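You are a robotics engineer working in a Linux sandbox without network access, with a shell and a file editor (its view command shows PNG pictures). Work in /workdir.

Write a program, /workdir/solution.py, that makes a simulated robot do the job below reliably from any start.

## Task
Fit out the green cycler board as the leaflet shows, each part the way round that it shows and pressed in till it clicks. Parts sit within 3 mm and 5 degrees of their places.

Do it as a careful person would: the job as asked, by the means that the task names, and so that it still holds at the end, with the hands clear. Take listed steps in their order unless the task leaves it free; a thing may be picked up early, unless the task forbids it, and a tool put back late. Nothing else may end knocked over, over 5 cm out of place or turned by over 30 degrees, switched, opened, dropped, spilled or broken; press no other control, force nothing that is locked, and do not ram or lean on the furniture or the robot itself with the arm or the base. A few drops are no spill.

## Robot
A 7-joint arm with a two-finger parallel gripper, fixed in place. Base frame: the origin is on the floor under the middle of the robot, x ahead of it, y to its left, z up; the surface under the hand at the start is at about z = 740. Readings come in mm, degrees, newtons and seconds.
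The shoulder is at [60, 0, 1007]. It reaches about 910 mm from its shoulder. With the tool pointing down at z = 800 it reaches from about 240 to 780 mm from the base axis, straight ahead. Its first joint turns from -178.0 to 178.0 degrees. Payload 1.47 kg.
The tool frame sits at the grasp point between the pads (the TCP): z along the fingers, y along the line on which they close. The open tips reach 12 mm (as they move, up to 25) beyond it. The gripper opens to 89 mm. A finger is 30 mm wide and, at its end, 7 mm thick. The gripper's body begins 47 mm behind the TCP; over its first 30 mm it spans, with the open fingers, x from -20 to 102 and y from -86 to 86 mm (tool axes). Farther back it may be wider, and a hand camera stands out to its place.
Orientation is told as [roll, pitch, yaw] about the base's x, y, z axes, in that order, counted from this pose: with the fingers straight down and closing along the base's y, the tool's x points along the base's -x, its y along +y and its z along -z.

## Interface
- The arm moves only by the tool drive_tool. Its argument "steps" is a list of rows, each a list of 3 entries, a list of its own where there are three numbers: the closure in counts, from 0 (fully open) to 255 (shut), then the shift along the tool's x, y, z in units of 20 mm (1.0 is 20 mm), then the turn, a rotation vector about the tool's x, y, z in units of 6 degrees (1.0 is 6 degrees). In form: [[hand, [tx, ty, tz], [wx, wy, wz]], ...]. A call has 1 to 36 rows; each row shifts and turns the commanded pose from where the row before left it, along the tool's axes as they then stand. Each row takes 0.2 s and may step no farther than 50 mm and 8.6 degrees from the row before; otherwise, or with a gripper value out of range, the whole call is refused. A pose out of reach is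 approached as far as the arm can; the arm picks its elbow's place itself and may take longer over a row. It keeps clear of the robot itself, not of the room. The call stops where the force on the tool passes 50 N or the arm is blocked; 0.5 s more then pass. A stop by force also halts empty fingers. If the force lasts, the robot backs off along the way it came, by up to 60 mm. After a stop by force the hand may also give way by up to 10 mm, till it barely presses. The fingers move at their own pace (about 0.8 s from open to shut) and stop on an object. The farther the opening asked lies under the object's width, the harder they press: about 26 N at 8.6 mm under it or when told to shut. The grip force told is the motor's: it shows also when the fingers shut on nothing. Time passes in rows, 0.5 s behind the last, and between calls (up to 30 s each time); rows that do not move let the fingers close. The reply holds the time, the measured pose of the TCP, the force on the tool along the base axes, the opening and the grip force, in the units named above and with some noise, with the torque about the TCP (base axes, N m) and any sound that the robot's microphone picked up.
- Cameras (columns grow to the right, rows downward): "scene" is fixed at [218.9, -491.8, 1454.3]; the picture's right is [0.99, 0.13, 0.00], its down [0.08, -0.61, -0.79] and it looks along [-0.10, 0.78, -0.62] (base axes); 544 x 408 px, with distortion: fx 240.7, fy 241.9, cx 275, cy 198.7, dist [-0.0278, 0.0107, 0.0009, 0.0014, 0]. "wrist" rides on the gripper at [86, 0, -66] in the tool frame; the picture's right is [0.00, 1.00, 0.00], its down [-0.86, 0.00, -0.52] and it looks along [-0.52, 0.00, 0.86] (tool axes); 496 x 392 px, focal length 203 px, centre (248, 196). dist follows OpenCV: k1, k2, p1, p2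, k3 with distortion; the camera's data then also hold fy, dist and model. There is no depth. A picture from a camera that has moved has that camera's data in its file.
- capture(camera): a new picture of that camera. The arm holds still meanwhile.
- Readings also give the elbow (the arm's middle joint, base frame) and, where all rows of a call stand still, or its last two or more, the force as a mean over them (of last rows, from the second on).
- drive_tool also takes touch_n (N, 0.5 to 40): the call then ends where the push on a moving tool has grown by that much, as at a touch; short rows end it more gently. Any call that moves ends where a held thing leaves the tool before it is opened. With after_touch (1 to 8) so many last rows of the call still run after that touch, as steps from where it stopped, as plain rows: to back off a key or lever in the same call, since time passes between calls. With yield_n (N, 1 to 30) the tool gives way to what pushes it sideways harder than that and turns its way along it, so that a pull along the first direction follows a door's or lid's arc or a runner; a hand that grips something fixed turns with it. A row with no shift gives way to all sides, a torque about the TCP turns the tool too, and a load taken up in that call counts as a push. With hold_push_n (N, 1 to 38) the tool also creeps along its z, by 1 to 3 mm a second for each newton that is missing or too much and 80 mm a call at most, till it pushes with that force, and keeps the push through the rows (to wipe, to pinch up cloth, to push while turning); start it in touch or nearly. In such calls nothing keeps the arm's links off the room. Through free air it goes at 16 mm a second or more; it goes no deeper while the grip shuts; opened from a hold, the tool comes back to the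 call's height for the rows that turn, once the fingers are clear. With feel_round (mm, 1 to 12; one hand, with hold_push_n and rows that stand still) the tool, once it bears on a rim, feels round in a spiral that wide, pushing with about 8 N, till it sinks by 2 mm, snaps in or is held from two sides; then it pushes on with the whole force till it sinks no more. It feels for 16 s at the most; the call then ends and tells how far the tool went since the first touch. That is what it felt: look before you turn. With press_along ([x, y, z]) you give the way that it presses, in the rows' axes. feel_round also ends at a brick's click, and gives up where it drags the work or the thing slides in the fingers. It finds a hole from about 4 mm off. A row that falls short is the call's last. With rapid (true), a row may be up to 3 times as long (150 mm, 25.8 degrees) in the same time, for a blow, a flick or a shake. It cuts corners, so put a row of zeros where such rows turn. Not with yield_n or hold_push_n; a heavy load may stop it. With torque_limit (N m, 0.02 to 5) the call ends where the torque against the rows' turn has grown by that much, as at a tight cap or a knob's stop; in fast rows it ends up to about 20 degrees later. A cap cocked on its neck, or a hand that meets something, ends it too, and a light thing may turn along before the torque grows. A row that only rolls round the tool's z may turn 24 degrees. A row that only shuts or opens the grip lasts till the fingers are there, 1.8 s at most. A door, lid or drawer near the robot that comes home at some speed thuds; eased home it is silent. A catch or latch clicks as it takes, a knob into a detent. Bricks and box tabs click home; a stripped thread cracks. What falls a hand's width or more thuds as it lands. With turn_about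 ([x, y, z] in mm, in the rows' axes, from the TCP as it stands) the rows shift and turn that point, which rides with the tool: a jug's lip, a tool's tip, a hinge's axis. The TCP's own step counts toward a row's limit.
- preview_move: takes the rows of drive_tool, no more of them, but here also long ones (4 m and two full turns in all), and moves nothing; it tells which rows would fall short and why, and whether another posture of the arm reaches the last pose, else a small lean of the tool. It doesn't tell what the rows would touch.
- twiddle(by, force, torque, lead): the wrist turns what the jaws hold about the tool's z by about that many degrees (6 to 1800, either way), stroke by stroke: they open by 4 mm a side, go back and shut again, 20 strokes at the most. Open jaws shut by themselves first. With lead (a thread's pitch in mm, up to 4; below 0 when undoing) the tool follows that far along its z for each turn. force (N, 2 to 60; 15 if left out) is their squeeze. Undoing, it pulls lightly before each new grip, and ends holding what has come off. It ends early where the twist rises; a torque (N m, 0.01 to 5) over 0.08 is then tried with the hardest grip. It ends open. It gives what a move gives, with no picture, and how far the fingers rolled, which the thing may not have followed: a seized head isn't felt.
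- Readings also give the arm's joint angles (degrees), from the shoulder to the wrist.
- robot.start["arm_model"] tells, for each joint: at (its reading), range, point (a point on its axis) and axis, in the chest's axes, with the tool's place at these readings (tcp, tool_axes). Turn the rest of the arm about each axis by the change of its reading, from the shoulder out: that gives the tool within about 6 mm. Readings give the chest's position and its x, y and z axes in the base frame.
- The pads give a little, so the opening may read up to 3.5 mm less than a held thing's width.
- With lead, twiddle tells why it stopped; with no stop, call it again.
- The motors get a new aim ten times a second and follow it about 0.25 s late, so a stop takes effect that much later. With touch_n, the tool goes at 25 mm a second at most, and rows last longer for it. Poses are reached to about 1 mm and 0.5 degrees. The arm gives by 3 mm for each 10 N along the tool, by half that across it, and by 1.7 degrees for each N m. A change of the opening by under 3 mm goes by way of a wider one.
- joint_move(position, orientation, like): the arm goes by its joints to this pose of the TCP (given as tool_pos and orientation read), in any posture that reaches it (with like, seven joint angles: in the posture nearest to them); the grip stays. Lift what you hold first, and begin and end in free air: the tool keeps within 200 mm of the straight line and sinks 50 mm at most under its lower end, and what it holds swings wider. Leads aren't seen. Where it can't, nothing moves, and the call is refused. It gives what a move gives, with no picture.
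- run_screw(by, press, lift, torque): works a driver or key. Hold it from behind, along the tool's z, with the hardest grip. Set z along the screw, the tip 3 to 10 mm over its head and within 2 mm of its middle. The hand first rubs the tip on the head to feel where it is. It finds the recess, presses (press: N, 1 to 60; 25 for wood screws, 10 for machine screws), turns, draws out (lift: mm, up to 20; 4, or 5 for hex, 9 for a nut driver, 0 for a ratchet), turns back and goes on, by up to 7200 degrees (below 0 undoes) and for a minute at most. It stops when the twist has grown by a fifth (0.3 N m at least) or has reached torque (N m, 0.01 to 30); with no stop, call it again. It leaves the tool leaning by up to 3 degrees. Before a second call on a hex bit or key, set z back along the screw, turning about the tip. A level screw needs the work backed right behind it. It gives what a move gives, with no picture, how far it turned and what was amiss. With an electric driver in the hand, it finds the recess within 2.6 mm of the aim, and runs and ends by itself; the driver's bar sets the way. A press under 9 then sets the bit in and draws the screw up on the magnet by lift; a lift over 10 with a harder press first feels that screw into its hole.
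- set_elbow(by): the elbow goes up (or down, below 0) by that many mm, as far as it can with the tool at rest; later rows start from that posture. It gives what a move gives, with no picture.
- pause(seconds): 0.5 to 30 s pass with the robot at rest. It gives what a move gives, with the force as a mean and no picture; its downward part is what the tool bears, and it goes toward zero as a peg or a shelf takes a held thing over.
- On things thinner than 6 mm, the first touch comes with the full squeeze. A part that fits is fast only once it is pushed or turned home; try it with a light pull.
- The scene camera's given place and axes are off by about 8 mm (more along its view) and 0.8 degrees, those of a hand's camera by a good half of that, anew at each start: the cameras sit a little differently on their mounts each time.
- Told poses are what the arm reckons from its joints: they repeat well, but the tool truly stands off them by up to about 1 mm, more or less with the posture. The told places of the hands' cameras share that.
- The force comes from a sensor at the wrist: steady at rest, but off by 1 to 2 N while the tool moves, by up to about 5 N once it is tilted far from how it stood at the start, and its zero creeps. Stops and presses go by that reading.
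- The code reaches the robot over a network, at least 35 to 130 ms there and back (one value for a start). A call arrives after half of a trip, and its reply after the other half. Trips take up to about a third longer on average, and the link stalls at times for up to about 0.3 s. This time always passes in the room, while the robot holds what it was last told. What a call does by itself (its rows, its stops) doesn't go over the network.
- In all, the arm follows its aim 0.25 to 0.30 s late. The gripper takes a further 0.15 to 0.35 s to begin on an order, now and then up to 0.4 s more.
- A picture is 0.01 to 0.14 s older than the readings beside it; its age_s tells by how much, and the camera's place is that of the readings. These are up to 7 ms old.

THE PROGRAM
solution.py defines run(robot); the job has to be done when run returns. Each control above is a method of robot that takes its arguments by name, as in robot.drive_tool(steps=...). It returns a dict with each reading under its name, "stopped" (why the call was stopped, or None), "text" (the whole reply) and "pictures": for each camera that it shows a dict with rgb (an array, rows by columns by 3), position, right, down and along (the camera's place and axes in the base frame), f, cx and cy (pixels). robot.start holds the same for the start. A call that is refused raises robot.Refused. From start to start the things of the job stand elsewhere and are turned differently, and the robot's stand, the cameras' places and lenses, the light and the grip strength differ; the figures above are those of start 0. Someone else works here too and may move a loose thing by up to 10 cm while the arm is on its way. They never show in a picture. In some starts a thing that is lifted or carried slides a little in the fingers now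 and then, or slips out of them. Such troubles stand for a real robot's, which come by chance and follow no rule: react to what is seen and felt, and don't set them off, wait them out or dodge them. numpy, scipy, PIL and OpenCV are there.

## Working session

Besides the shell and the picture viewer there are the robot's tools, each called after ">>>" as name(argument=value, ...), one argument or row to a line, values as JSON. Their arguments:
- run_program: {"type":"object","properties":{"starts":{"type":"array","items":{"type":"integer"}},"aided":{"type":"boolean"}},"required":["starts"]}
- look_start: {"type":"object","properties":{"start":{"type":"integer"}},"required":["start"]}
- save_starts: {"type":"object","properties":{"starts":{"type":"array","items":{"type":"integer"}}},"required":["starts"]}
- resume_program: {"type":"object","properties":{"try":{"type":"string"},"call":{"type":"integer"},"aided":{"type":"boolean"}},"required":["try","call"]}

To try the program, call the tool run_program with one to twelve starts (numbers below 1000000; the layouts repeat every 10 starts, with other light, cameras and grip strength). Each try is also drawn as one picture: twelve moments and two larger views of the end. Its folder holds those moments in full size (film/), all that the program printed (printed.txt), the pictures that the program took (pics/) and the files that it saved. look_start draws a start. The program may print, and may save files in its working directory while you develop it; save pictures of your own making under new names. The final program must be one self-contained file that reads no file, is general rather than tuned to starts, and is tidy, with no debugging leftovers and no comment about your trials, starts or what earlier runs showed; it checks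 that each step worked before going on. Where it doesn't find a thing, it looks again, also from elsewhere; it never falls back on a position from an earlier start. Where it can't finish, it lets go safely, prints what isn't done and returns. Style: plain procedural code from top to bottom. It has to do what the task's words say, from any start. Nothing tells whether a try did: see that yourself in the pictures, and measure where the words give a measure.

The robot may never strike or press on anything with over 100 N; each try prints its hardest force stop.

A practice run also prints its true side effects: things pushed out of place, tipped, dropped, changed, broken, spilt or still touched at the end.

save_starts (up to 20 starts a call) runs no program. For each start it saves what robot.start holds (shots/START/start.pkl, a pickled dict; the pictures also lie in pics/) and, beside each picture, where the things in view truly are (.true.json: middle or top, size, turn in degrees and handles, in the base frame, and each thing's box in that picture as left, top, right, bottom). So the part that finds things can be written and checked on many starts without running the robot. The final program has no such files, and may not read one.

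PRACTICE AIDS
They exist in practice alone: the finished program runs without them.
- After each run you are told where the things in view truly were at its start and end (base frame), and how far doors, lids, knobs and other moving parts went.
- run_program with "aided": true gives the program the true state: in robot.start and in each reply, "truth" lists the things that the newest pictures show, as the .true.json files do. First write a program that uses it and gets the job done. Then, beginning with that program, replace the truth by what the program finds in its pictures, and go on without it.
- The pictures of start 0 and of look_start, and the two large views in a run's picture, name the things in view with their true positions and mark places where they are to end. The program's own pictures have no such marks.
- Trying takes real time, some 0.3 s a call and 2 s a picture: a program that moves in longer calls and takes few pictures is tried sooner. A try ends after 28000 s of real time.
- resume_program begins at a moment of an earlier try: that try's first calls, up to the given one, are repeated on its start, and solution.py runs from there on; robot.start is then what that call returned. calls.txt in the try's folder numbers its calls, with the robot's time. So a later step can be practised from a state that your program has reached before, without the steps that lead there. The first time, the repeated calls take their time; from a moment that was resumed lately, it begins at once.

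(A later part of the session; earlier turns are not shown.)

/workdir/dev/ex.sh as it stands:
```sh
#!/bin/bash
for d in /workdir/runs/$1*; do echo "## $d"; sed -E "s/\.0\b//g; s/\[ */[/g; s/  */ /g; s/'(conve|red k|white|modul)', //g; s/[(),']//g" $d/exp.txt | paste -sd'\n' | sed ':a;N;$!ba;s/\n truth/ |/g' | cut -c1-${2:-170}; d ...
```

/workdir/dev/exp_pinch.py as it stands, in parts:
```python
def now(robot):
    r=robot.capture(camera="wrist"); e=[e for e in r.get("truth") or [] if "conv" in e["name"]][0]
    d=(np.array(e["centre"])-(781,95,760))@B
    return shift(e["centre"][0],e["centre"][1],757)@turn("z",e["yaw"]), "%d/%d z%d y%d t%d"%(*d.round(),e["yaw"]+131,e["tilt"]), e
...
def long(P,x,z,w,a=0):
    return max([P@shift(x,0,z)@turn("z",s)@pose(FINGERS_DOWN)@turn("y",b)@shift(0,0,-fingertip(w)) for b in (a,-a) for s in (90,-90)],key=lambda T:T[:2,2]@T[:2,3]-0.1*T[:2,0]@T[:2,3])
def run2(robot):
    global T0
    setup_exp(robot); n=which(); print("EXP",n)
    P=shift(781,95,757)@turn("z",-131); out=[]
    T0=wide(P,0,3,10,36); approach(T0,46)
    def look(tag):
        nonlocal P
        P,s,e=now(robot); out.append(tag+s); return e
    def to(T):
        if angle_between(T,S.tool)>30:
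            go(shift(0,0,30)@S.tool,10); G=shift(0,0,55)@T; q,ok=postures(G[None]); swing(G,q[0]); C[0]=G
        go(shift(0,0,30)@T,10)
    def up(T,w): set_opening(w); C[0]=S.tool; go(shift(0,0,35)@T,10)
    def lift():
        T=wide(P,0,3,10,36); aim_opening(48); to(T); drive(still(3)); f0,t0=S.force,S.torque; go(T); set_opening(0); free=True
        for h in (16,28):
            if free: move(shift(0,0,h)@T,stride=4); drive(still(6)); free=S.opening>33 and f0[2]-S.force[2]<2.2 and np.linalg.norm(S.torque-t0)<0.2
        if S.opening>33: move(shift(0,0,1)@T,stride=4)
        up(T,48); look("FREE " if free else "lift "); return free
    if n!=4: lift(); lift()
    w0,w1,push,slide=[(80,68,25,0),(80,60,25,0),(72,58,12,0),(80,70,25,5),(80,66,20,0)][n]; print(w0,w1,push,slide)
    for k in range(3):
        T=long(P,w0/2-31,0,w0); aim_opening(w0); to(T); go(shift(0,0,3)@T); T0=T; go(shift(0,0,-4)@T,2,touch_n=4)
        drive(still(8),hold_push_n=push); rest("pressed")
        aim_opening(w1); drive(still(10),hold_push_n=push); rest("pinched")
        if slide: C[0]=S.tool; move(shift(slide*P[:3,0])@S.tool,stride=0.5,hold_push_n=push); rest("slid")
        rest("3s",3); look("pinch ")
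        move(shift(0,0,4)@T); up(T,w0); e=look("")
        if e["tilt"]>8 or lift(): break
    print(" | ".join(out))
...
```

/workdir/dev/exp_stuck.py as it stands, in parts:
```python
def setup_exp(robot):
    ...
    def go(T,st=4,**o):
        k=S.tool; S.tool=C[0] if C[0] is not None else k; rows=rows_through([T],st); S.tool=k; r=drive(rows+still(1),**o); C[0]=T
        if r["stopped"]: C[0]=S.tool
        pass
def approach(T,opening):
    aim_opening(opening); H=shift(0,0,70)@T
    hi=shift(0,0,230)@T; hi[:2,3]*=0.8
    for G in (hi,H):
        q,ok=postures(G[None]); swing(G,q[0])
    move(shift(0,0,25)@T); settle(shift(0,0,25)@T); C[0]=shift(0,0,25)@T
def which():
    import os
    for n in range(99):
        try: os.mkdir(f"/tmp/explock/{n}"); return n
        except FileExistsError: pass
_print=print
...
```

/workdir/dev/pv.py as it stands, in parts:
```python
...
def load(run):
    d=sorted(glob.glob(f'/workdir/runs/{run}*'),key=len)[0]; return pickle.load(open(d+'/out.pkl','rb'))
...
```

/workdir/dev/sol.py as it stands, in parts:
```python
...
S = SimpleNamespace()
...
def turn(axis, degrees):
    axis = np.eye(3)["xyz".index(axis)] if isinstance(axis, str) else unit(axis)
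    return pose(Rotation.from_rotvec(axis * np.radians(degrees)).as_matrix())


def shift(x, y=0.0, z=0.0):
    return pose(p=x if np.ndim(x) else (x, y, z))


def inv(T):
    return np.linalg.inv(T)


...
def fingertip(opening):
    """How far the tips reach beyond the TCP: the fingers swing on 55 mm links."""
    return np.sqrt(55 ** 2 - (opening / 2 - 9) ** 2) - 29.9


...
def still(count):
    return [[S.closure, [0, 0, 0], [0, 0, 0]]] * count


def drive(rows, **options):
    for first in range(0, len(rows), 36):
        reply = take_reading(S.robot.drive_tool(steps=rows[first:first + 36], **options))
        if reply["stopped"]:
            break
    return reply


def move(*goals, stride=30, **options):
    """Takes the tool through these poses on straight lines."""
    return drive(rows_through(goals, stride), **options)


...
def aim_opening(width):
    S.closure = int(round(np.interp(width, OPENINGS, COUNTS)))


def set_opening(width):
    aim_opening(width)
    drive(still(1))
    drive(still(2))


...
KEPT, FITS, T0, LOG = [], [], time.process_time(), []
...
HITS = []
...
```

>>> run_program(
  starts=[1,11,21,31,41],
  aided=true,
)

```text
start 1: the program ran to its end; ended at 142 s after 85 calls; force stops 0; side effects: none; picture: runs/051_start1/film.png
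truly, at the start (base frame, mm): blue relay middle [334.0, 633.0, 758.0], turned 33.0 degrees; red fuse middle [397.0, 209.0, 744.0], turned -90.0 degrees; terminal block middle [775.0, 19.0, 753.0], turned -172.0 degrees; grey relay middle [145.0, 472.0, 758.0], turned -175.0 degrees; yellow fuse middle [377.0, 254.0, 748.0], turned -26.0 degrees; terminal block middle [369.0, 157.0, 753.0], turned -145.0 degrees; grey relay middle [325.0, 197.0, 758.0], turned 172.0 degrees; blue fuse middle [377.0, 395.0, 748.0], turned -168.0 degrees; terminal block middle [431.0, 139.0, 753.0], turned -72.0 degrees; blue relay middle [279.0, 271.0, 758.0], turned 164.0 degrees; green fuse middle [384.0, 544.0, 744.0], turned -112.0 degrees; terminal block middle [493.0, 94.0, 753.0], turned -147.0 degrees; converter module middle [781.0, 95.0, 760.0], turned -131.0 degrees; display module middle [508.0, 16.0, 750.0], turned -59.0 degrees; red knob middle [698.0, -6.0, 765.0], turned -10.0 degrees; white knob middle [665.0, -25.0, 765.0], turned -27.0 degrees
truly, at the end (base frame, mm): blue relay middle [334.0, 633.0, 758.0], turned 33.0 degrees; red fuse middle [397.0, 209.0, 744.0], turned -90.0 degrees; terminal block middle [776.0, 17.0, 753.0], turned -165.0 degrees; grey relay middle [145.0, 472.0, 758.0], turned -175.0 degrees; yellow fuse middle [377.0, 254.0, 748.0], turned -26.0 degrees; terminal block middle [369.0, 157.0, 753.0], turned -145.0 degrees; grey relay middle [325.0, 197.0, 758.0], turned 172.0 degrees; blue fuse middle [377.0, 395.0, 748.0], turned -168.0 degrees; terminal block middle [431.0, 139.0, 753.0], turned -72.0 degrees; blue relay middle [279.0, 271.0, 758.0], turned 164.0 degrees; green fuse middle [384.0, 544.0, 744.0], turned -112.0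 degrees; terminal block middle [493.0, 94.0, 753.0], turned -147.0 degrees; converter module middle [761.0, 80.0, 760.0], turned -140.0 degrees; display module middle [508.0, 16.0, 750.0], turned -59.0 degrees; red knob middle [627.0, -31.0, 765.0], turned -62.0 degrees; white knob middle [609.0, -24.0, 765.0], turned -35.0 degrees

start 11: the program crashed; ended at 158 s after 116 calls; force stops 5, the hardest at 50 N; side effects: cycler readout on the floor; cycler brick is still touched; cycler brick does not stay where it was left; picture: runs/051_start11/film.png
truly, at the start (base frame, mm): blue relay middle [334.0, 633.0, 758.0], turned 33.0 degrees; red fuse middle [397.0, 209.0, 744.0], turned -90.0 degrees; terminal block middle [775.0, 19.0, 753.0], turned -172.0 degrees; grey relay middle [145.0, 472.0, 758.0], turned -175.0 degrees; yellow fuse middle [377.0, 254.0, 748.0], turned -26.0 degrees; terminal block middle [369.0, 157.0, 753.0], turned -145.0 degrees; grey relay middle [325.0, 197.0, 758.0], turned 172.0 degrees; blue fuse middle [377.0, 395.0, 748.0], turned -168.0 degrees; terminal block middle [431.0, 139.0, 753.0], turned -72.0 degrees; blue relay middle [279.0, 271.0, 758.0], turned 164.0 degrees; green fuse middle [384.0, 544.0, 744.0], turned -112.0 degrees; terminal block middle [493.0, 94.0, 753.0], turned -147.0 degrees; converter module middle [781.0, 95.0, 760.0], turned -131.0 degrees; display module middle [508.0, 16.0, 750.0], turned -59.0 degrees; red knob middle [698.0, -6.0, 765.0], turned -10.0 degrees; white knob middle [665.0, -25.0, 765.0], turned -27.0 degrees
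truly, at the end (base frame, mm): blue relay middle [334.0, 633.0, 758.0], turned 33.0 degrees; red fuse middle [397.0, 209.0, 744.0], turned -90.0 degrees; terminal block middle [775.0, 19.0, 753.0], turned -172.0 degrees; grey relay middle [145.0, 472.0, 758.0], turned -175.0 degrees; yellow fuse middle [377.0, 254.0, 748.0], turned -26.0 degrees; terminal block middle [369.0, 157.0, 753.0], turned -145.0 degrees; grey relay middle [325.0, 197.0, 758.0], turned 172.0 degrees; blue fuse middle [377.0, 395.0, 748.0], turned -168.0 degrees; terminal block middle [431.0, 139.0, 753.0], turned -72.0 degrees; blue relay middle [279.0, 271.0, 758.0], turned 164.0 degrees; green fuse middle [384.0, 544.0, 744.0], turned -112.0 degrees; terminal block middle [493.0, 94.0, 753.0], turned -147.0 degrees; converter module middle [736.0, 68.0, 760.0], turned -138.0 degrees; red knob middle [594.0, -48.0, 765.0], turned -47.0 degrees; white knob middle [576.0, -41.0, 765.0], turned -49.0 degrees; heat sink middle [809.0, 202.0, 751.0], turned 104.0 degrees
Traceback (most recent call last):
  File "solution.py", line 2225, in run
    try: run2(robot)
         ~~~~^^^^^^^
  File "solution.py", line 2218, in run2
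    go(shift(0,0,rise)@T,rate); rest("up"); P0=P; e=look("")
    ~~^^^^^^^^^^^^^^^^^^^^^^^^
  File "solution.py", line 2172, in go
    k=S.tool; S.tool=C[0] if C[0] is not None else k; rows=rows_through([T],st); S.tool=k; r=drive(rows+still(1),**o); C[0]=T
                                                                                             ~~~~~^^^^^^^^^^^^^^^^^^^
  File "solution.py", line 609, in drive
    reply = take_reading(S.robot.drive_tool(steps=rows[first:first + 36], **options))
  File "solution.py", line 2152, in take_reading
    raise Abort("hits %d t %.0f pics %d" % (len(HITS), S.now, len(KEPT)))
<run_path>.Abort: hits 5 t 158 pics 1

start 21: the program ran to its end; ended at 205 s after 134 calls; force stops 3, the hardest at 50 N; side effects: none; picture: runs/051_start21/film.png
truly, at the start (base frame, mm): blue relay middle [334.0, 633.0, 758.0], turned 33.0 degrees; red fuse middle [397.0, 209.0, 744.0], turned -90.0 degrees; terminal block middle [775.0, 19.0, 753.0], turned -172.0 degrees; grey relay middle [145.0, 472.0, 758.0], turned -175.0 degrees; yellow fuse middle [377.0, 254.0, 748.0], turned -26.0 degrees; terminal block middle [369.0, 157.0, 753.0], turned -145.0 degrees; grey relay middle [325.0, 197.0, 758.0], turned 172.0 degrees; blue fuse middle [377.0, 395.0, 748.0], turned -168.0 degrees; terminal block middle [431.0, 139.0, 753.0], turned -72.0 degrees; blue relay middle [279.0, 271.0, 758.0], turned 164.0 degrees; green fuse middle [384.0, 544.0, 744.0], turned -112.0 degrees; terminal block middle [493.0, 94.0, 753.0], turned -147.0 degrees; converter module middle [781.0, 95.0, 760.0], turned -131.0 degrees; display module middle [508.0, 16.0, 750.0], turned -59.0 degrees; red knob middle [698.0, -6.0,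 765.0], turned -10.0 degrees; white knob middle [665.0, -25.0, 765.0], turned -27.0 degrees
truly, at the end (base frame, mm): red fuse middle [397.0, 209.0, 744.0], turned -90.0 degrees; terminal block middle [776.0, 17.0, 753.0], turned -164.0 degrees; grey relay middle [145.0, 472.0, 758.0], turned -175.0 degrees; yellow fuse middle [377.0, 254.0, 748.0], turned -26.0 degrees; terminal block middle [369.0, 157.0, 753.0], turned -145.0 degrees; grey relay middle [325.0, 197.0, 758.0], turned 172.0 degrees; blue fuse middle [377.0, 395.0, 748.0], turned -168.0 degrees; terminal block middle [431.0, 139.0, 753.0], turned -72.0 degrees; blue relay middle [279.0, 271.0, 758.0], turned 164.0 degrees; terminal block middle [493.0, 94.0, 753.0], turned -147.0 degrees; converter module middle [763.0, 79.0, 760.0], turned -141.0 degrees; display module middle [508.0, 16.0, 750.0], turned -59.0 degrees; red knob middle [617.0, -25.0, 765.0], turned -68.0 degrees; white knob middle [599.0, -18.0, 765.0], turned -38.0 degrees; heat sink middle [809.0, 202.0, 751.0], turned 104.0 degrees; module holder middle [660.0, 49.0, 752.0], turned -56.0 degrees

start 31: the program ran to its end; ended at 231 s after 140 calls; force stops 0; side effects: none; picture: runs/051_start31/film.png
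truly, at the start (base frame, mm): blue relay middle [334.0, 633.0, 758.0], turned 33.0 degrees; red fuse middle [397.0, 209.0, 744.0], turned -90.0 degrees; terminal block middle [775.0, 19.0, 753.0], turned -172.0 degrees; grey relay middle [145.0, 472.0, 758.0], turned -175.0 degrees; yellow fuse middle [377.0, 254.0, 748.0], turned -26.0 degrees; terminal block middle [369.0, 157.0, 753.0], turned -145.0 degrees; grey relay middle [325.0, 197.0, 758.0], turned 172.0 degrees; blue fuse middle [377.0, 395.0, 748.0], turned -168.0 degrees; terminal block middle [431.0, 139.0, 753.0], turned -72.0 degrees; blue relay middle [279.0, 271.0, 758.0], turned 164.0 degrees; green fuse middle [384.0, 544.0, 744.0], turned -112.0 degrees; terminal block middle [493.0, 94.0, 753.0], turned -147.0 degrees; converter module middle [781.0, 95.0, 760.0], turned -131.0 degrees; display module middle [508.0, 16.0, 750.0], turned -59.0 degrees; red knob middle [698.0, -6.0, 765.0], turned -10.0 degrees; white knob middle [665.0, -25.0, 765.0], turned -27.0 degrees
truly, at the end (base frame, mm): blue relay middle [334.0, 633.0, 758.0], turned 33.0 degrees; red fuse middle [397.0, 209.0, 744.0], turned -90.0 degrees; terminal block middle [775.0, 19.0, 753.0], turned -172.0 degrees; grey relay middle [145.0, 472.0, 758.0], turned -175.0 degrees; yellow fuse middle [377.0, 254.0, 748.0], turned -26.0 degrees; terminal block middle [369.0, 157.0, 753.0], turned -145.0 degrees; grey relay middle [325.0, 197.0, 758.0], turned 172.0 degrees; blue fuse middle [377.0, 395.0, 748.0], turned -168.0 degrees; terminal block middle [431.0, 139.0, 753.0], turned -72.0 degrees; blue relay middle [279.0, 271.0, 758.0], turned 164.0 degrees; terminal block middle [493.0, 94.0, 753.0], turned -147.0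 degrees; converter module middle [764.0, 93.0, 760.0], turned -139.0 degrees; display module middle [508.0, 16.0, 750.0], turned -59.0 degrees; red knob middle [632.0, -24.0, 765.0], turned -64.0 degrees; white knob middle [612.0, -18.0, 765.0], turned -30.0 degrees; heat sink middle [809.0, 202.0, 751.0], turned 104.0 degrees

start 41: the program ran to its end; ended at 119 s after 84 calls; force stops 0; side effects: none; picture: runs/051_start41/film.png
truly, at the start (base frame, mm): blue relay middle [334.0, 633.0, 758.0], turned 33.0 degrees; red fuse middle [397.0, 209.0, 744.0], turned -90.0 degrees; terminal block middle [775.0, 19.0, 753.0], turned -172.0 degrees; grey relay middle [145.0, 472.0, 758.0], turned -175.0 degrees; yellow fuse middle [377.0, 254.0, 748.0], turned -26.0 degrees; terminal block middle [369.0, 157.0, 753.0], turned -145.0 degrees; grey relay middle [325.0, 197.0, 758.0], turned 172.0 degrees; blue fuse middle [377.0, 395.0, 748.0], turned -168.0 degrees; terminal block middle [431.0, 139.0, 753.0], turned -72.0 degrees; blue relay middle [279.0, 271.0, 758.0], turned 164.0 degrees; green fuse middle [384.0, 544.0, 744.0], turned -112.0 degrees; terminal block middle [493.0, 94.0, 753.0], turned -147.0 degrees; converter module middle [781.0, 95.0, 760.0], turned -131.0 degrees; display module middle [508.0, 16.0, 750.0], turned -59.0 degrees; red knob middle [698.0, -6.0, 765.0], turned -10.0 degrees; white knob middle [665.0, -25.0, 765.0], turned -27.0 degrees
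truly, at the end (base frame, mm): blue relay middle [334.0, 633.0, 758.0], turned 33.0 degrees; red fuse middle [397.0, 209.0, 744.0], turned -90.0 degrees; terminal block middle [777.0, 16.0, 753.0], turned -161.0 degrees; grey relay middle [145.0, 472.0, 758.0], turned -175.0 degrees; yellow fuse middle [377.0, 254.0, 748.0], turned -26.0 degrees; terminal block middle [369.0, 157.0, 753.0], turned -145.0 degrees; grey relay middle [325.0, 197.0, 758.0], turned 172.0 degrees; blue fuse middle [377.0, 395.0, 748.0], turned -168.0 degrees; terminal block middle [431.0, 139.0, 753.0], turned -72.0 degrees; blue relay middle [279.0, 271.0, 758.0], turned 164.0 degrees; green fuse middle [384.0, 544.0, 744.0], turned -112.0 degrees; terminal block middle [493.0, 94.0, 753.0], turned -147.0 degrees; converter module middle [776.0, 87.0, 760.0], turned -140.0 degrees; display module middle [508.0, 16.0, 750.0], turned -59.0 degrees; red knob middle [642.0, -25.0, 765.0], turned -63.0 degrees; white knob middle [625.0, -14.0, 765.0], turned -38.0 degrees
```

```bash
cd /workdir; dev/ex.sh 051 400 | sed 's/the readings are from.*None//; s/stopped in row//'
```

```text
## /workdir/runs/051_start1
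EXP 0
 38 #-1 >  2: the held thing left the tool None [-0.3 -0.2 -0.8] 0
35.5 0.2 7
up [-0.9 -0.8 5.4] F [-0.7 0.1 -0.1] M [0.01 0.06 -0.01] 36 
up [0.2 -0.9 7.6] F [0.8 -0.1 -0.7] M [0.04 -0.01 0.01] 36.5 
 88 #-1 >  2: the held thing left the tool None [0.8 -1.1 0.5] 36.5
up [0.1 -0.9 7. ] F [0.1 -0.3 -0.6] M [0.03 0.03 -0.01] 36 
up [-0.1 -1. 6.9] F [-0.1 -0.5 0. ] M [0.08 0. -0.02] 36 
lift -4/2 z0 y-4 t0 | lift -3/4 z0 y-8 t0 | -5/-16 z0 y-8 t0 | -4/-27 z3 y-9 t5 | -4/-25 z4 y-9 t0 | -4/-25 z0 y-9 t0 | after -4/-25 z0 y-9 t0 | FREE -4/-25 z0 y-9 t0
## /workdir/runs/051_start11
EXP 1
 22 #-1 >  2: the held thing left the tool None [-0.3 0.4 -1.5] 0
 37 #-1 >  6: the held thing left the tool None [0. 0.1 -0.5] 0
34.5 0.2 7
 47 #-1 >  2: F passed its limit at 50 N  [0.6 1. -0.1] 35.9
 48 #-1 >  4: the held thing left the tool None [0.8 -0.6 0.4] 35.9
up [-0.6 -0.3 2. ] F [-0.5 -0.2 -0.5] M [-0.02 -0.02 -0.05] 35.9 
 57 #-1 >  2: the held thing left the tool None [-1.6 -0.4 0.5] 35.9
 58 #-1 >  1: F passed its limit at 50 N  [-1.4 1.8 1. ] 35.9
up [-0.9 0.5 1.2] F [-2. -0.6 5.7] M [0.52 -0.04 -0.11] 35.9 
up [-1.2 -0.3 16.3] F [-0.4 0.1 -0.9] M [0.01 -0.05 -0.01] 35.1 
 86 #-1 >  3: the held thing left the tool None [-1.9 1.2 0.4] 35.9
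up [0.1 0.3 1.9] F [-0.6 0.1 3.4] M [0.38 -0.66 -0.15] 35.9 
 88 #-1 >  1: F passed its limit at 50 N  [1.4 -0.1 -0.4] 38
 118 #-1 >  7: the held thing left the tool None [-0.4 0.7 1.2] 35.9
up [0.4 -0.7 1. ] F [-0.8 1.1 -0.8] M [0.06 0.25 -0.03] 35.9 
up [-0.4 -1.5 6.3] F [0.6 1.3 -0.1] M [0.03 0.03 0.08] 35.9 
 146 #-1 >  2: F passed its limit at 50 N  [1. -0.6 -1. ] 35.9
up [-0.2 -0.2 0.7] F [-1.6 -0.6 1.1] M [-0.08 -0.01 0.01] 35.9 
 158 #-1 >  11: F passed its limit at 50 N  [-0.8 0. -0.1] 35.9
## /workdir/runs/051_start21
EXP 2
 39 #-1 >  6: the held thing left the tool None [-0.1 -0.7 0. ] 0
33.5 0.1 7
 54 #-1 >  24: the held thing left the tool None [-1.9 -3.1 6.8] 36
up [-1. -0.2 0.9] F [-0.1 -2.5 5.5] M [0.92 -0.69 -0.04] 36 
 72 #-1 >  36: the held thing left the tool None [-1.8 -0.5 2.9] 36
up [-0.4 -1.8 2.4] F [-0.9 0.5 1.8] M [0.01 0.16 0.01] 36 
 92 #-1 >  2: the held thing left the tool None [-3.1 -1.6 6.4] 36
up [-0.1 -1.1 3.8] F [-0.6 -3. 4.2] M [0.46 0.26 0.22] 36 
 104 #-1 >  9: the held thing left the tool None [-1.5 0.6 1.4] 36
up [-0.3 -1.1 0.9] F [-2.5 -3.8 10.1] M [0.28 -0.11 -0.02] 36 
 138 #-1 >  1: F passed its limit at 50 N  [0.8 0.7 1.6] 36.4
up [0.6 -2.6 0. ] F [-3.3 -3.7 13. ] M [-0.13 0.76 0.08] 36.4 
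 156 #-1 >  34: the held thing left the tool None [-2.6 1. 1. ] 36
up [-0.2 -0.7 3.1] F [-0.2 -0.2 0.4] M [0.04 -0.14 0.09] 36 
 168 #-1 >  7: F passed its limit at 50 N  [2.5 3.3 -2.4] 36
 170 #-1 > F passed its limit at 50 N  [-1.2 -0.2 5.2] 36
up [0.5 -1.5 0.2] F [-0.7 -1. 5.2] M [0.21 0.12 -0.07] 36 
 180 #-1 >  3: the held thing left the tool None [-3.9 -1.7 15. ] 36
up [1.4 0.9 0.9] F [0.1 -0.1 1.8] M [0.14 -0.04 0.03] 36 
 200 #-1 >  2: the held thing left the tool None [-0.6 -0.3 -0.6] 0
lift -1/1 z0 y-4 t0 | lift -1/4 z0 y-7 t0 | -1/1 z0 y-7 t1 | -2/-5 z0 y-7 t0 | -3/-8 z0 y-7 t1 | -4/-11 z0 y-7 t0 | after -3/-11 z0 y-7 t0 | lift -5/-12 z0 y-8 t0 | -4/-17 z0 y-8 t0 | -4/-20 z0 y-8 t0 | -4/-24 z1 y-8 t1 | -3/-25 z0 y-8 t0 | after -4/-25 z0 y-8 t0 | lift -1/-24 z0 y-10 t0
## /workdir/runs/051_start31
EXP 4
 21 #-1 >  6: the held thing left the tool None [0.4 0.2 0.1] 0
 37 #-1 >  6: the held thing left the tool None [0. 0. -0.2] 0
36.3 0.2 7
up [-0.1 -1.4 6.5] F [0.2 0.2 0. ] M [-0.02 0.02 0. ] 36.5 
up [0.2 -1.4 6.6] F [-0.1 0.3 0.2] M [-0.05 -0.01 -0.01] 36.5 
up [-0.7 -1.6 7.7] F [0.1 -0.2 0. ] M [0.04 -0.01 -0.01] 36.5 
up [-0.1 -1.5 6.7] F [0.2 0.1 0.2] M [-0. 0.04 -0.01] 36.5 
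 128 #-1 >  6: the held thing left the tool None [-0.1 0. 0.4] 0
up [0.8 -1.3 7.4] F [0.3 -0.1 0. ] M [0.01 0.05 0. ] 36.8 
up [-0.1 -1.9 6.5] F [-0.2 0.4 -0.3] M [-0.07 -0.03 -0.02] 36 
up [-0.3 -0.7 7.4] F [-0.1 0.3 -0.1] M [-0.06 -0.01 -0.01] 36.5 
up [-0.7 -1.3 7.3] F [0.1 0.4 -0.1] M [-0.07 0.04 -0.01] 36.5 
lift -1/1 z0 y-5 t0 | lift -3/1 z0 y-8 t0 | -4/-4 z0 y-8 t0 | -5/-12 z3 y-8 t0 | -6/-16 z2 y-8 t1 | -7/-17 z0 y-8 t0 | after -7/-17 z0 y-8 t0 | lift -6/-15 z0 y-9 t0 | -6/-15 z0 y-8 t0 | -7/-14 z0 y-8 t0 | -8/-14 z0 y-8 t0 | -10/-14 z0 y-8 t0 | after -10/-14 z0 y-8 t0 | FREE -11/-13 z0 y-8 t0
## /workdir/runs/051_start41
EXP 3
 36 #-1 >  1: the held thing left the tool None [2. 1.9 0.7] 36
 41 #-1 >  6: the held thing left the tool None [0. 0.2 0.1] 0
35 0.6 7
 50 #-1 >  1: the held thing left the tool None [0.3 0.2 0. ] 36.4
up [-0.7 0.4 9.5] F [-0.8 -0.6 -0.1] M [-0.01 -0.06 0.04] 36.4 
 64 #-1 >  4: the held thing left the tool None [-0.5 1.4 6.4] 36
up [0.5 0.1 1.5] F [0.8 0.4 1.1] M [-0.04 -0.03 -0.15] 36 
 73 #-1 >  1: the held thing left the tool None [-0.9 0.2 0.8] 36.4
 74 #-1 >  2: the held thing left the tool None [-0.3 0. 0.7] 36.4
up [-0.9 -0.3 8.7] F [-0.1 -0.5 -0.2] M [0.06 -0.02 0. ] 36 
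up [-0.2 -0.5 7. ] F [0.3 0. -0.5] M [-0. 0.04 0.01] 36 
lift 1/0 z0 y-5 t0 | lift 4/5 z0 y-8 t0 | 3/-10 z2 y-9 t5 | 3/-13 z4 y-9 t1 | 3/-8 z4 y-9 t5 | 2/-9 z5 y-9 t0 | after 2/-9 z0 y-9 t0 | FREE 2/-9 z0 y-9 t0
```

```bash
cd /workdir; awk '$0~/ (9[6-9][0-9]|100[0-9]|101[0-9])\.[0-9]/' runs/048_start71/calls.txt | cut -c1-110 | head -24; echo ...;  awk '$0~/ (135[0-9]|136[0-5]|116[0-9]|1170)\.[0-9]/' runs/048_start71/calls.txt | cut -c1-110 | head -24; ls shots | head -30 | paste -sd' '
```

```text
638 960.5 s drive_tool
639 961.9 s drive_tool
640 963.1 s drive_tool
641 964.3 s drive_tool
642 965.3 s drive_tool
643 967.3 s drive_tool
644 968.1 s drive_tool
645 968.2 s capture
646 971.7 s drive_tool
647 973.9 s joint_move
648 975.1 s drive_tool
649 975.9 s drive_tool
650 975.9 s capture
651 978.2 s drive_tool
652 979.2 s drive_tool
653 980.2 s drive_tool
654 981.2 s drive_tool
655 982.2 s drive_tool
656 983.4 s drive_tool
657 984.8 s drive_tool
658 986.0 s drive_tool
659 987.0 s drive_tool
660 994.8 s drive_tool
661 1002.6 s drive_tool
...
754 1160.7 s drive_tool
755 1160.7 s capture
756 1161.8 s drive_tool
757 1162.8 s drive_tool
758 1163.8 s drive_tool
759 1164.8 s drive_tool
760 1166.8 s drive_tool
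761 1168.0 s drive_tool
762 1169.4 s drive_tool
763 1170.6 s drive_tool
857 1351.7 s joint_move
858 1352.8 s drive_tool
859 1353.8 s drive_tool
860 1353.8 s capture
861 1354.9 s drive_tool
862 1355.9 s drive_tool
863 1356.9 s drive_tool
864 1357.9 s drive_tool
865 1358.9 s drive_tool
866 1360.1 s drive_tool
867 1361.5 s drive_tool
868 1362.7 s drive_tool
869 1363.7 s drive_tool
0 1 10 11 12 13 14 15 16 17 18 19 2 3 4 5 6 7 8 9
```

```bash
cd /workdir; python - <<'E'
s=open('dev/exp_pinch.py').read()
head=s[:s.index('def run2')]
open('dev/exp_res.py','w').write(head+'''def run2(robot):
    global T0
    st=robot.start
    if "arm_model" not in st: st.update({k:v for k,v in pickle.load(open("/workdir/shots/1/start.pkl","rb")).items() if k in("arm_model","chest axes","chest position")})
    setup_exp(robot); n=which(); out=[]; aim_opening(46); T=S.tool; C[0]=T; P=None
    def look(tag):
        nonlocal P
        P,s,e=now(robot); out.append(tag+s); return e
    def stroke(w,rate,rise,T):
        set_opening(w); C[0]=T; go(shift(0,0,rise)@T,rate); e=look(""); set_opening(w+5); C[0]=S.tool; return e
    def lift():
        aim_opening(46); go(T); drive(still(3)); f0,t0=S.force,S.torque; set_opening(0); free=True
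        for h in (16,28):
            if free: move(shift(0,0,h)@T,stride=4); drive(still(6)); free=S.opening>33 and f0[2]-S.force[2]<2.2 and np.linalg.norm(S.torque-t0)<0.2
        look("FREE " if free else "lift "); return free
    look("start "); rel=inv(P)@T
    exec(open("/tmp/variant.py").read(),{**globals(),**locals(),"getP":lambda:P})
    T=P@rel; lift()
    _print(" | ".join(out), "hits", len(HITS))
def run(robot):
    try: run2(robot)
    except SystemExit: pass
''')
E
cat > /tmp/variant.py <<'E'
for j in range(6):
    T=getP()@rel; go(T); stroke(35.6+0.01*n,0.25,7,T)
E
rm -rf /tmp/explock; mkdir /tmp/explock; cat dev/sol.py dev/exp_stuck.py dev/exp_res.py > solution.py
```

```text
(no output)
```

>>> resume_program(
  try="048_start71",
  call=762,
  aided=true,
)

```text
start 71: the program ran to its end; ended at 1260 s after 50 calls; force stops 0; side effects: none; picture: runs/052_start71/film.png
truly, at the start (base frame, mm): blue relay middle [334.0, 633.0, 758.0], turned 33.0 degrees; red fuse middle [397.0, 209.0, 744.0], turned -90.0 degrees; terminal block middle [775.0, 19.0, 753.0], turned -172.0 degrees; grey relay middle [145.0, 472.0, 758.0], turned -175.0 degrees; yellow fuse middle [377.0, 254.0, 748.0], turned -26.0 degrees; terminal block middle [369.0, 157.0, 753.0], turned -145.0 degrees; grey relay middle [325.0, 197.0, 758.0], turned 172.0 degrees; blue fuse middle [377.0, 395.0, 748.0], turned -168.0 degrees; terminal block middle [431.0, 139.0, 753.0], turned -72.0 degrees; blue relay middle [279.0, 271.0, 758.0], turned 164.0 degrees; green fuse middle [384.0, 544.0, 744.0], turned -112.0 degrees; terminal block middle [493.0, 94.0, 753.0], turned -147.0 degrees; converter module middle [781.0, 95.0, 760.0], turned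 -131.0 degrees; display module middle [508.0, 16.0, 750.0], turned -59.0 degrees; red knob middle [698.0, -6.0, 765.0], turned -10.0 degrees; white knob middle [665.0, -25.0, 765.0], turned -27.0 degrees
truly, at the end (base frame, mm): blue relay middle [542.0, 285.0, 776.0], turned -45.0 degrees; red fuse middle [399.0, 354.0, 774.0], turned 135.0 degrees; terminal block middle [366.0, 320.0, 771.0], turned -45.0 degrees; grey relay middle [507.0, 320.0, 776.0], turned -45.0 degrees; yellow fuse middle [434.0, 318.0, 774.0], turned 135.0 degrees; terminal block middle [401.0, 285.0, 771.0], turned -45.0 degrees; grey relay middle [472.0, 356.0, 776.0], turned -45.0 degrees; blue fuse middle [469.0, 283.0, 774.0], turned -45.0 degrees; terminal block middle [472.0, 214.0, 771.0], turned -45.0 degrees; green fuse middle [505.0, 247.0, 774.0], turned -45.0 degrees; terminal block middle [436.0, 250.0, 771.0], turned -45.0 degrees; converter module middle [750.0, 68.0, 767.0], turned -141.0 degrees; display module middle [499.0, 10.0, 749.0], turned -54.0 degrees; red knob middle [600.0, -36.0, 767.0], turned -61.0 degrees; white knob middle [581.0, -41.0, 766.0], turned -31.0 degrees; heat sink middle [809.0, 202.0, 751.0], turned 104.0 degrees
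start -2/-6 z0 y-3 t0 | -2/-13 z0 y-4 t0 | -1/-20 z0 y-5 t0 | -1/-23 z0 y-6 t0 | -1/-37 z2 y-7 t1 | -1/-38 z0 y-8 t0 | -3/-42 z0 y-8 t0 | lift -2/-42 z7 y-10 t2 hits 0
```

```bash
cd /workdir; sed -i 's/aim_opening(46); T=S.tool/W=round(S.opening); aim_opening(W); T=S.tool/; s/aim_opening(46); go(T); drive/aim_opening(W); go(shift(0,0,20)@S.tool); go(shift(0,0,20)@T); go(T); drive/' dev/exp_res.py
cat > /tmp/variant.py <<'E'
P=getP(); w0=80; push=20
T=shift((w0/2-31)*P[:3,0])@shift(0,0,-3+fingertip(w0)-fingertip(58))@T
go(shift(0,0,20)@S.tool); aim_opening(w0); go(shift(0,0,20)@T); go(shift(0,0,4)@T); go(shift(0,0,-6)@T,2,touch_n=4)
drive(still(8),hold_push_n=push); look("pressed o%.0f "%S.opening)
for k in range(10):
    aim_opening(70 if k%2==0 else 66); r=drive(still(20),hold_push_n=push); e=look("o%.0f F%s "%(S.opening,(S.force@B).round()))
    if e["centre"][2]>762: break
aim_opening(w0); move(shift(0,0,5)@T); C[0]=S.tool; look("off ")
E
cat dev/sol.py dev/exp_stuck.py dev/exp_res.py > solution.py
```

```text
(no output)
```

>>> resume_program(
  try="048_start71",
  call=867,
  aided=true,
)

```text
start 71: the program ran to its end; ended at 1401 s after 24 calls; force stops 0; side effects: cycler brick is still touched; picture: runs/053_start71/film.png
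truly, at the start (base frame, mm): blue relay middle [334.0, 633.0, 758.0], turned 33.0 degrees; red fuse middle [397.0, 209.0, 744.0], turned -90.0 degrees; terminal block middle [775.0, 19.0, 753.0], turned -172.0 degrees; grey relay middle [145.0, 472.0, 758.0], turned -175.0 degrees; yellow fuse middle [377.0, 254.0, 748.0], turned -26.0 degrees; terminal block middle [369.0, 157.0, 753.0], turned -145.0 degrees; grey relay middle [325.0, 197.0, 758.0], turned 172.0 degrees; blue fuse middle [377.0, 395.0, 748.0], turned -168.0 degrees; terminal block middle [431.0, 139.0, 753.0], turned -72.0 degrees; blue relay middle [279.0, 271.0, 758.0], turned 164.0 degrees; green fuse middle [384.0, 544.0, 744.0], turned -112.0 degrees; terminal block middle [493.0, 94.0, 753.0], turned -147.0 degrees; converter module middle [781.0, 95.0, 760.0], turned -131.0 degrees; display module middle [508.0, 16.0, 750.0], turned -59.0 degrees; red knob middle [698.0, -6.0, 765.0], turned -10.0 degrees; white knob middle [665.0, -25.0, 765.0], turned -27.0 degrees
truly, at the end (base frame, mm): blue relay middle [542.0, 285.0, 776.0], turned -45.0 degrees; red fuse middle [399.0, 354.0, 774.0], turned 135.0 degrees; terminal block middle [366.0, 320.0, 771.0], turned -45.0 degrees; grey relay middle [507.0, 320.0, 776.0], turned -45.0 degrees; yellow fuse middle [434.0, 318.0, 774.0], turned 135.0 degrees; terminal block middle [401.0, 285.0, 771.0], turned -45.0 degrees; blue fuse middle [469.0, 283.0, 774.0], turned -45.0 degrees; terminal block middle [472.0, 214.0, 771.0], turned -45.0 degrees; green fuse middle [505.0, 247.0, 774.0], turned -45.0 degrees; terminal block middle [436.0, 250.0, 771.0], turned -45.0 degrees; converter module middle [772.0, 87.0, 794.0], turned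 -140.0 degrees; display module middle [508.0, 16.0, 750.0], turned -59.0 degrees; red knob middle [622.0, -13.0, 765.0], turned -55.0 degrees; white knob middle [605.0, -22.0, 765.0], turned -21.0 degrees; heat sink middle [809.0, 202.0, 751.0], turned 104.0 degrees; module holder middle [668.0, 59.0, 752.0], turned -55.0 degrees
start -3/-4 z0 y-6 t0 | pressed o84 -3/-4 z0 y-6 t0 | o73 F[-6. -4. 20.] -3/-4 z0 y-7 t1 | o71 F[-0. -1. 17.] -3/-6 z4 y-6 t1 | off -4/-11 z4 y-8 t2 | FREE -1/-12 z34 y-9 t4 hits 0
```

```bash
cd /workdir; python - <<'E'
s=open('dev/exp_pinch.py').read()
head=s[:s.index('def run2')]
open('dev/exp_pinch2.py','w').write(head+'''def run2(robot):
    global T0
    setup_exp(robot); n=which()
    P=shift(781,95,757)@turn("z",-131); out=["EXP %d"%n]
    W=58; G=lambda a=0: long(P@turn("z",a),0,2,58,6)
    T0=G(); approach(T0,W+10)
    def look(tag):
        nonlocal P
        P,s,e=now(robot); out.append(tag+s); return e
    def up(T,w): set_opening(w); C[0]=S.tool; go(shift(0,0,35)@T,10)
    def lift(a=0):
        T=G(a); aim_opening(W+10); go(shift(0,0,30)@T,10); drive(still(3)); f0,t0=S.force,S.torque; go(T); set_opening(0); free=True
        for h in (16,28):
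            if free: move(shift(0,0,h)@T,stride=4); drive(still(6)); free=S.opening>53 and f0[2]-S.force[2]<2.2 and np.linalg.norm(S.torque-t0)<0.2
        if S.opening>53: move(shift(0,0,1)@T,stride=4)
        up(T,W+10); look("FREE " if free else "lift "); return free
    if n>=3 and lift(-3): _print(out); return
    w0,push=80,20
    for j in range(2):
        T=long(P,w0/2-31,0,w0,6); aim_opening(w0); go(shift(0,0,30)@T,10); go(shift(0,0,4)@T); go(shift(0,0,-4)@T,2,touch_n=4)
        drive(still(8),hold_push_n=push)
        for k in range(6):
            aim_opening(70 if k%2==0 else 66); r=drive(still(20),hold_push_n=push); e=look("o%.0f "%S.opening)
        aim_opening(w0); move(shift(0,0,5)@T); up(T,w0); look("off ")
        if lift(): break
    _print(" | ".join(out),"hits",len(HITS))
def run(robot):
    try: run2(robot)
    except SystemExit: pass
''')
E
rm -rf /tmp/explock; mkdir /tmp/explock; cat dev/sol.py dev/exp_stuck.py dev/exp_pinch2.py > solution.py
```

```text
(no output)
```

>>> run_program(
  starts=[1,11,21,31,41],
  aided=true,
)

```text
start 1: the program ran to its end; ended at 133 s after 72 calls; force stops 1, the hardest at 50 N; side effects: none; picture: runs/054_start1/film.png
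truly, at the start (base frame, mm): blue relay middle [334.0, 633.0, 758.0], turned 33.0 degrees; red fuse middle [397.0, 209.0, 744.0], turned -90.0 degrees; terminal block middle [775.0, 19.0, 753.0], turned -172.0 degrees; grey relay middle [145.0, 472.0, 758.0], turned -175.0 degrees; yellow fuse middle [377.0, 254.0, 748.0], turned -26.0 degrees; terminal block middle [369.0, 157.0, 753.0], turned -145.0 degrees; grey relay middle [325.0, 197.0, 758.0], turned 172.0 degrees; blue fuse middle [377.0, 395.0, 748.0], turned -168.0 degrees; terminal block middle [431.0, 139.0, 753.0], turned -72.0 degrees; blue relay middle [279.0, 271.0, 758.0], turned 164.0 degrees; green fuse middle [384.0, 544.0, 744.0], turned -112.0 degrees; terminal block middle [493.0, 94.0, 753.0], turned -147.0 degrees; converter module middle [781.0, 95.0, 760.0], turned -131.0 degrees; display module middle [508.0, 16.0, 750.0], turned -59.0 degrees; red knob middle [698.0, -6.0, 765.0], turned -10.0 degrees; white knob middle [665.0, -25.0, 765.0], turned -27.0 degrees
truly, at the end (base frame, mm): blue relay middle [334.0, 633.0, 758.0], turned 33.0 degrees; red fuse middle [397.0, 209.0, 744.0], turned -90.0 degrees; terminal block middle [776.0, 17.0, 753.0], turned -164.0 degrees; grey relay middle [145.0, 472.0, 758.0], turned -175.0 degrees; yellow fuse middle [377.0, 254.0, 748.0], turned -26.0 degrees; terminal block middle [369.0, 157.0, 753.0], turned -145.0 degrees; grey relay middle [325.0, 197.0, 758.0], turned 172.0 degrees; blue fuse middle [377.0, 395.0, 748.0], turned -168.0 degrees; terminal block middle [431.0, 139.0, 753.0], turned -72.0 degrees; blue relay middle [279.0, 271.0, 758.0], turned 164.0 degrees; green fuse middle [384.0, 544.0, 744.0], turned -112.0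 degrees; terminal block middle [493.0, 94.0, 753.0], turned -147.0 degrees; converter module middle [768.0, 89.0, 763.0], turned -130.0 degrees; display module middle [508.0, 16.0, 750.0], turned -59.0 degrees; red knob middle [683.0, -5.0, 765.0], turned -15.0 degrees; white knob middle [648.0, -28.0, 765.0], turned -42.0 degrees
EXP 1 | o76 -8/-1 z0 y1 t0 | o81 -8/2 z0 y0 t1 | o84 -7/6 z0 y0 t0 | o83 -6/6 z0 y0 t0 | o84 -7/7 z0 y0 t0 | o74 -3/7 z0 y0 t0 | off -6/-2 z0 y0 t0 | lift -2/-9 z0 y-2 t0 | o74 -5/-9 z4 y-2 t0 | o70 -6/-10 z4 y-2 t3 | o77 -4/-10 z4 y-2 t4 | o78 -3/-10 z4 y-2 t5 | o78 -1/-10 z4 y-2 t5 | o78 0/-10 z4 y-2 t5 | off -8/-14 z3 y1 t10 | FREE -5/-13 z3 y1 t10 hits 1

start 11: the program ran to its end; ended at 127 s after 72 calls; force stops 0; side effects: none; picture: runs/054_start11/film.png
truly, at the start (base frame, mm): blue relay middle [334.0, 633.0, 758.0], turned 33.0 degrees; red fuse middle [397.0, 209.0, 744.0], turned -90.0 degrees; terminal block middle [775.0, 19.0, 753.0], turned -172.0 degrees; grey relay middle [145.0, 472.0, 758.0], turned -175.0 degrees; yellow fuse middle [377.0, 254.0, 748.0], turned -26.0 degrees; terminal block middle [369.0, 157.0, 753.0], turned -145.0 degrees; grey relay middle [325.0, 197.0, 758.0], turned 172.0 degrees; blue fuse middle [377.0, 395.0, 748.0], turned -168.0 degrees; terminal block middle [431.0, 139.0, 753.0], turned -72.0 degrees; blue relay middle [279.0, 271.0, 758.0], turned 164.0 degrees; green fuse middle [384.0, 544.0, 744.0], turned -112.0 degrees; terminal block middle [493.0, 94.0, 753.0], turned -147.0 degrees; converter module middle [781.0, 95.0, 760.0], turned -131.0 degrees; display module middle [508.0, 16.0, 750.0], turned -59.0 degrees; red knob middle [698.0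, -6.0, 765.0], turned -10.0 degrees; white knob middle [665.0, -25.0, 765.0], turned -27.0 degrees
truly, at the end (base frame, mm): blue relay middle [334.0, 633.0, 758.0], turned 33.0 degrees; red fuse middle [397.0, 209.0, 744.0], turned -90.0 degrees; terminal block middle [778.0, 14.0, 753.0], turned -150.0 degrees; grey relay middle [145.0, 472.0, 758.0], turned -175.0 degrees; yellow fuse middle [377.0, 254.0, 748.0], turned -26.0 degrees; terminal block middle [369.0, 157.0, 753.0], turned -145.0 degrees; grey relay middle [325.0, 197.0, 758.0], turned 172.0 degrees; blue fuse middle [377.0, 395.0, 748.0], turned -168.0 degrees; terminal block middle [431.0, 139.0, 753.0], turned -72.0 degrees; blue relay middle [279.0, 271.0, 758.0], turned 164.0 degrees; green fuse middle [384.0, 544.0, 744.0], turned -112.0 degrees; terminal block middle [493.0, 94.0, 753.0], turned -147.0 degrees; converter module middle [775.0, 85.0, 760.0], turned -136.0 degrees; display module middle [508.0, 16.0, 750.0], turned -59.0 degrees; red knob middle [685.0, -5.0, 765.0], turned -20.0 degrees; white knob middle [652.0, -23.0, 765.0], turned -26.0 degrees
EXP 0 | o77 -10/1 z3 y0 t0 | o80 -8/2 z3 y0 t1 | o83 -6/5 z3 y0 t1 | o83 -6/6 z4 y0 t2 | o83 -6/7 z3 y0 t3 | o83 -5/8 z4 y0 t3 | off -11/-5 z0 y0 t0 | lift -5/-6 z0 y-3 t0 | o74 -8/-6 z0 y-4 t0 | o70 -8/-7 z0 y-4 t1 | o84 -5/1 z3 y-3 t1 | o75 -1/3 z0 y-3 t1 | o72 -1/3 z0 y-3 t0 | o72 1/8 z0 y-3 t1 | off -1/-10 z0 y-4 t0 | lift 3/-11 z0 y-5 t0 hits 0

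start 21: the program ran to its end; ended at 81 s after 42 calls; force stops 0; side effects: none; picture: runs/054_start21/film.png
truly, at the start (base frame, mm): blue relay middle [334.0, 633.0, 758.0], turned 33.0 degrees; red fuse middle [397.0, 209.0, 744.0], turned -90.0 degrees; terminal block middle [775.0, 19.0, 753.0], turned -172.0 degrees; grey relay middle [145.0, 472.0, 758.0], turned -175.0 degrees; yellow fuse middle [377.0, 254.0, 748.0], turned -26.0 degrees; terminal block middle [369.0, 157.0, 753.0], turned -145.0 degrees; grey relay middle [325.0, 197.0, 758.0], turned 172.0 degrees; blue fuse middle [377.0, 395.0, 748.0], turned -168.0 degrees; terminal block middle [431.0, 139.0, 753.0], turned -72.0 degrees; blue relay middle [279.0, 271.0, 758.0], turned 164.0 degrees; green fuse middle [384.0, 544.0, 744.0], turned -112.0 degrees; terminal block middle [493.0, 94.0, 753.0], turned -147.0 degrees; converter module middle [781.0, 95.0, 760.0], turned -131.0 degrees; display module middle [508.0, 16.0, 750.0], turned -59.0 degrees; red knob middle [698.0, -6.0, 765.0], turned -10.0 degrees; white knob middle [665.0, -25.0, 765.0], turned -27.0 degrees
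truly, at the end (base frame, mm): red fuse middle [397.0, 209.0, 744.0], turned -90.0 degrees; terminal block middle [775.0, 19.0, 753.0], turned -172.0 degrees; grey relay middle [145.0, 472.0, 758.0], turned -175.0 degrees; yellow fuse middle [377.0, 254.0, 748.0], turned -26.0 degrees; terminal block middle [369.0, 157.0, 753.0], turned -145.0 degrees; grey relay middle [325.0, 197.0, 758.0], turned 172.0 degrees; blue fuse middle [377.0, 395.0, 748.0], turned -168.0 degrees; terminal block middle [431.0, 139.0, 753.0], turned -72.0 degrees; blue relay middle [279.0, 271.0, 758.0], turned 164.0 degrees; terminal block middle [493.0, 94.0, 753.0], turned -147.0 degrees; converter module middle [777.0, 94.0, 760.0], turned -133.0 degrees; display module middle [508.0, 16.0, 750.0], turned -59.0 degrees; red knob middle [695.0, -6.0, 765.0], turned -11.0 degrees; white knob middle [663.0, -26.0, 765.0], turned -28.0 degrees; heat sink middle [809.0, 202.0, 751.0], turned 104.0 degrees; module holder middle [673.0, 57.0, 752.0], turned -46.0 degrees
EXP 2 | o74 -8/-1 z0 y0 t0 | o70 -8/-1 z4 y0 t1 | o77 -6/-1 z4 y0 t1 | o76 -5/-1 z4 y0 t2 | o76 -4/-1 z4 y0 t3 | o77 -3/0 z4 y0 t3 | off -4/-2 z4 y0 t6 | FREE -2/-4 z0 y-2 t0 hits 0

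start 31: the program ran to its end; ended at 93 s after 53 calls; force stops 0; side effects: none; picture: runs/054_start31/film.png
truly, at the start (base frame, mm): blue relay middle [334.0, 633.0, 758.0], turned 33.0 degrees; red fuse middle [397.0, 209.0, 744.0], turned -90.0 degrees; terminal block middle [775.0, 19.0, 753.0], turned -172.0 degrees; grey relay middle [145.0, 472.0, 758.0], turned -175.0 degrees; yellow fuse middle [377.0, 254.0, 748.0], turned -26.0 degrees; terminal block middle [369.0, 157.0, 753.0], turned -145.0 degrees; grey relay middle [325.0, 197.0, 758.0], turned 172.0 degrees; blue fuse middle [377.0, 395.0, 748.0], turned -168.0 degrees; terminal block middle [431.0, 139.0, 753.0], turned -72.0 degrees; blue relay middle [279.0, 271.0, 758.0], turned 164.0 degrees; green fuse middle [384.0, 544.0, 744.0], turned -112.0 degrees; terminal block middle [493.0, 94.0, 753.0], turned -147.0 degrees; converter module middle [781.0, 95.0, 760.0], turned -131.0 degrees; display module middle [508.0, 16.0, 750.0], turned -59.0 degrees; red knob middle [698.0, -6.0, 765.0], turned -10.0 degrees; white knob middle [665.0, -25.0, 765.0], turned -27.0 degrees
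truly, at the end (base frame, mm): red fuse middle [397.0, 209.0, 744.0], turned -90.0 degrees; terminal block middle [775.0, 19.0, 753.0], turned -172.0 degrees; grey relay middle [145.0, 472.0, 758.0], turned -175.0 degrees; yellow fuse middle [377.0, 254.0, 748.0], turned -26.0 degrees; terminal block middle [369.0, 157.0, 753.0], turned -145.0 degrees; grey relay middle [325.0, 197.0, 758.0], turned 172.0 degrees; blue fuse middle [377.0, 395.0, 748.0], turned -168.0 degrees; terminal block middle [431.0, 139.0, 753.0], turned -72.0 degrees; blue relay middle [279.0, 271.0, 758.0], turned 164.0 degrees; terminal block middle [493.0, 94.0, 753.0], turned -147.0 degrees; converter module middle [773.0, 100.0, 763.0], turned -132.0 degrees; display module middle [508.0, 16.0, 750.0], turned -59.0 degrees; red knob middle [684.0, 3.0, 765.0], turned -14.0 degrees; white knob middle [649.0, -14.0, 765.0], turned -32.0 degrees; heat sink middle [809.0, 202.0, 751.0], turned 104.0 degrees; module holder middle [666.0, 67.0, 752.0], turned -49.0 degrees
EXP 3 | lift 2/1 z0 y-4 t0 | o75 -4/1 z4 y-4 t3 | o72 -4/1 z4 y-4 t4 | o78 -1/1 z4 y-4 t5 | o83 -1/4 z4 y-3 t6 | o84 -1/6 z4 y-3 t6 | o84 0/7 z3 y-3 t6 | off -11/-4 z4 y-3 t8 | FREE -9/-2 z3 y-1 t10 hits 0

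start 41: the program ran to its end; ended at 150 s after 86 calls; force stops 1, the hardest at 50 N; side effects: none; picture: runs/054_start41/film.png
truly, at the start (base frame, mm): blue relay middle [334.0, 633.0, 758.0], turned 33.0 degrees; red fuse middle [397.0, 209.0, 744.0], turned -90.0 degrees; terminal block middle [775.0, 19.0, 753.0], turned -172.0 degrees; grey relay middle [145.0, 472.0, 758.0], turned -175.0 degrees; yellow fuse middle [377.0, 254.0, 748.0], turned -26.0 degrees; terminal block middle [369.0, 157.0, 753.0], turned -145.0 degrees; grey relay middle [325.0, 197.0, 758.0], turned 172.0 degrees; blue fuse middle [377.0, 395.0, 748.0], turned -168.0 degrees; terminal block middle [431.0, 139.0, 753.0], turned -72.0 degrees; blue relay middle [279.0, 271.0, 758.0], turned 164.0 degrees; green fuse middle [384.0, 544.0, 744.0], turned -112.0 degrees; terminal block middle [493.0, 94.0, 753.0], turned -147.0 degrees; converter module middle [781.0, 95.0, 760.0], turned -131.0 degrees; display module middle [508.0, 16.0, 750.0], turned -59.0 degrees; red knob middle [698.0, -6.0, 765.0], turned -10.0 degrees; white knob middle [665.0, -25.0, 765.0], turned -27.0 degrees
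truly, at the end (base frame, mm): blue relay middle [334.0, 633.0, 758.0], turned 33.0 degrees; red fuse middle [397.0, 209.0, 744.0], turned -90.0 degrees; terminal block middle [775.0, 19.0, 753.0], turned -170.0 degrees; grey relay middle [145.0, 472.0, 758.0], turned -175.0 degrees; yellow fuse middle [377.0, 254.0, 748.0], turned -26.0 degrees; terminal block middle [369.0, 157.0, 753.0], turned -145.0 degrees; grey relay middle [325.0, 197.0, 758.0], turned 172.0 degrees; blue fuse middle [377.0, 395.0, 748.0], turned -168.0 degrees; terminal block middle [431.0, 139.0, 753.0], turned -72.0 degrees; blue relay middle [279.0, 271.0, 758.0], turned 164.0 degrees; green fuse middle [384.0, 544.0, 744.0], turned -112.0 degrees; terminal block middle [493.0, 94.0, 753.0], turned -147.0 degrees; converter module middle [762.0, 98.0, 760.0], turned -138.0 degrees; display module middle [508.0, 16.0, 750.0], turned -59.0 degrees; red knob middle [641.0, 4.0, 765.0], turned -6.0 degrees; white knob middle [614.0, -19.0, 765.0], turned -33.0 degrees
EXP 4 | lift 2/-2 z0 y-4 t0 | o74 -2/-2 z0 y-5 t0 | o70 -6/-4 z0 y-5 t0 | o70 -7/-1 z0 y-4 t0 | o67 -10/0 z0 y-4 t0 | o77 -8/7 z0 y-3 t0 | o83 -5/11 z0 y-4 t0 | off -9/-6 z2 y-5 t1 | lift -6/-7 z2 y-6 t0 | o74 -8/-8 z3 y-6 t3 | o71 -8/-8 z4 y-6 t4 | o78 -7/-7 z3 y-6 t6 | o81 -6/-8 z3 y-6 t7 | o83 -6/-7 z3 y-6 t7 | o83 -6/-7 z3 y-6 t7 | off -14/-10 z3 y-6 t8 | FREE -16/-11 z0 y-7 t0 hits 1
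```

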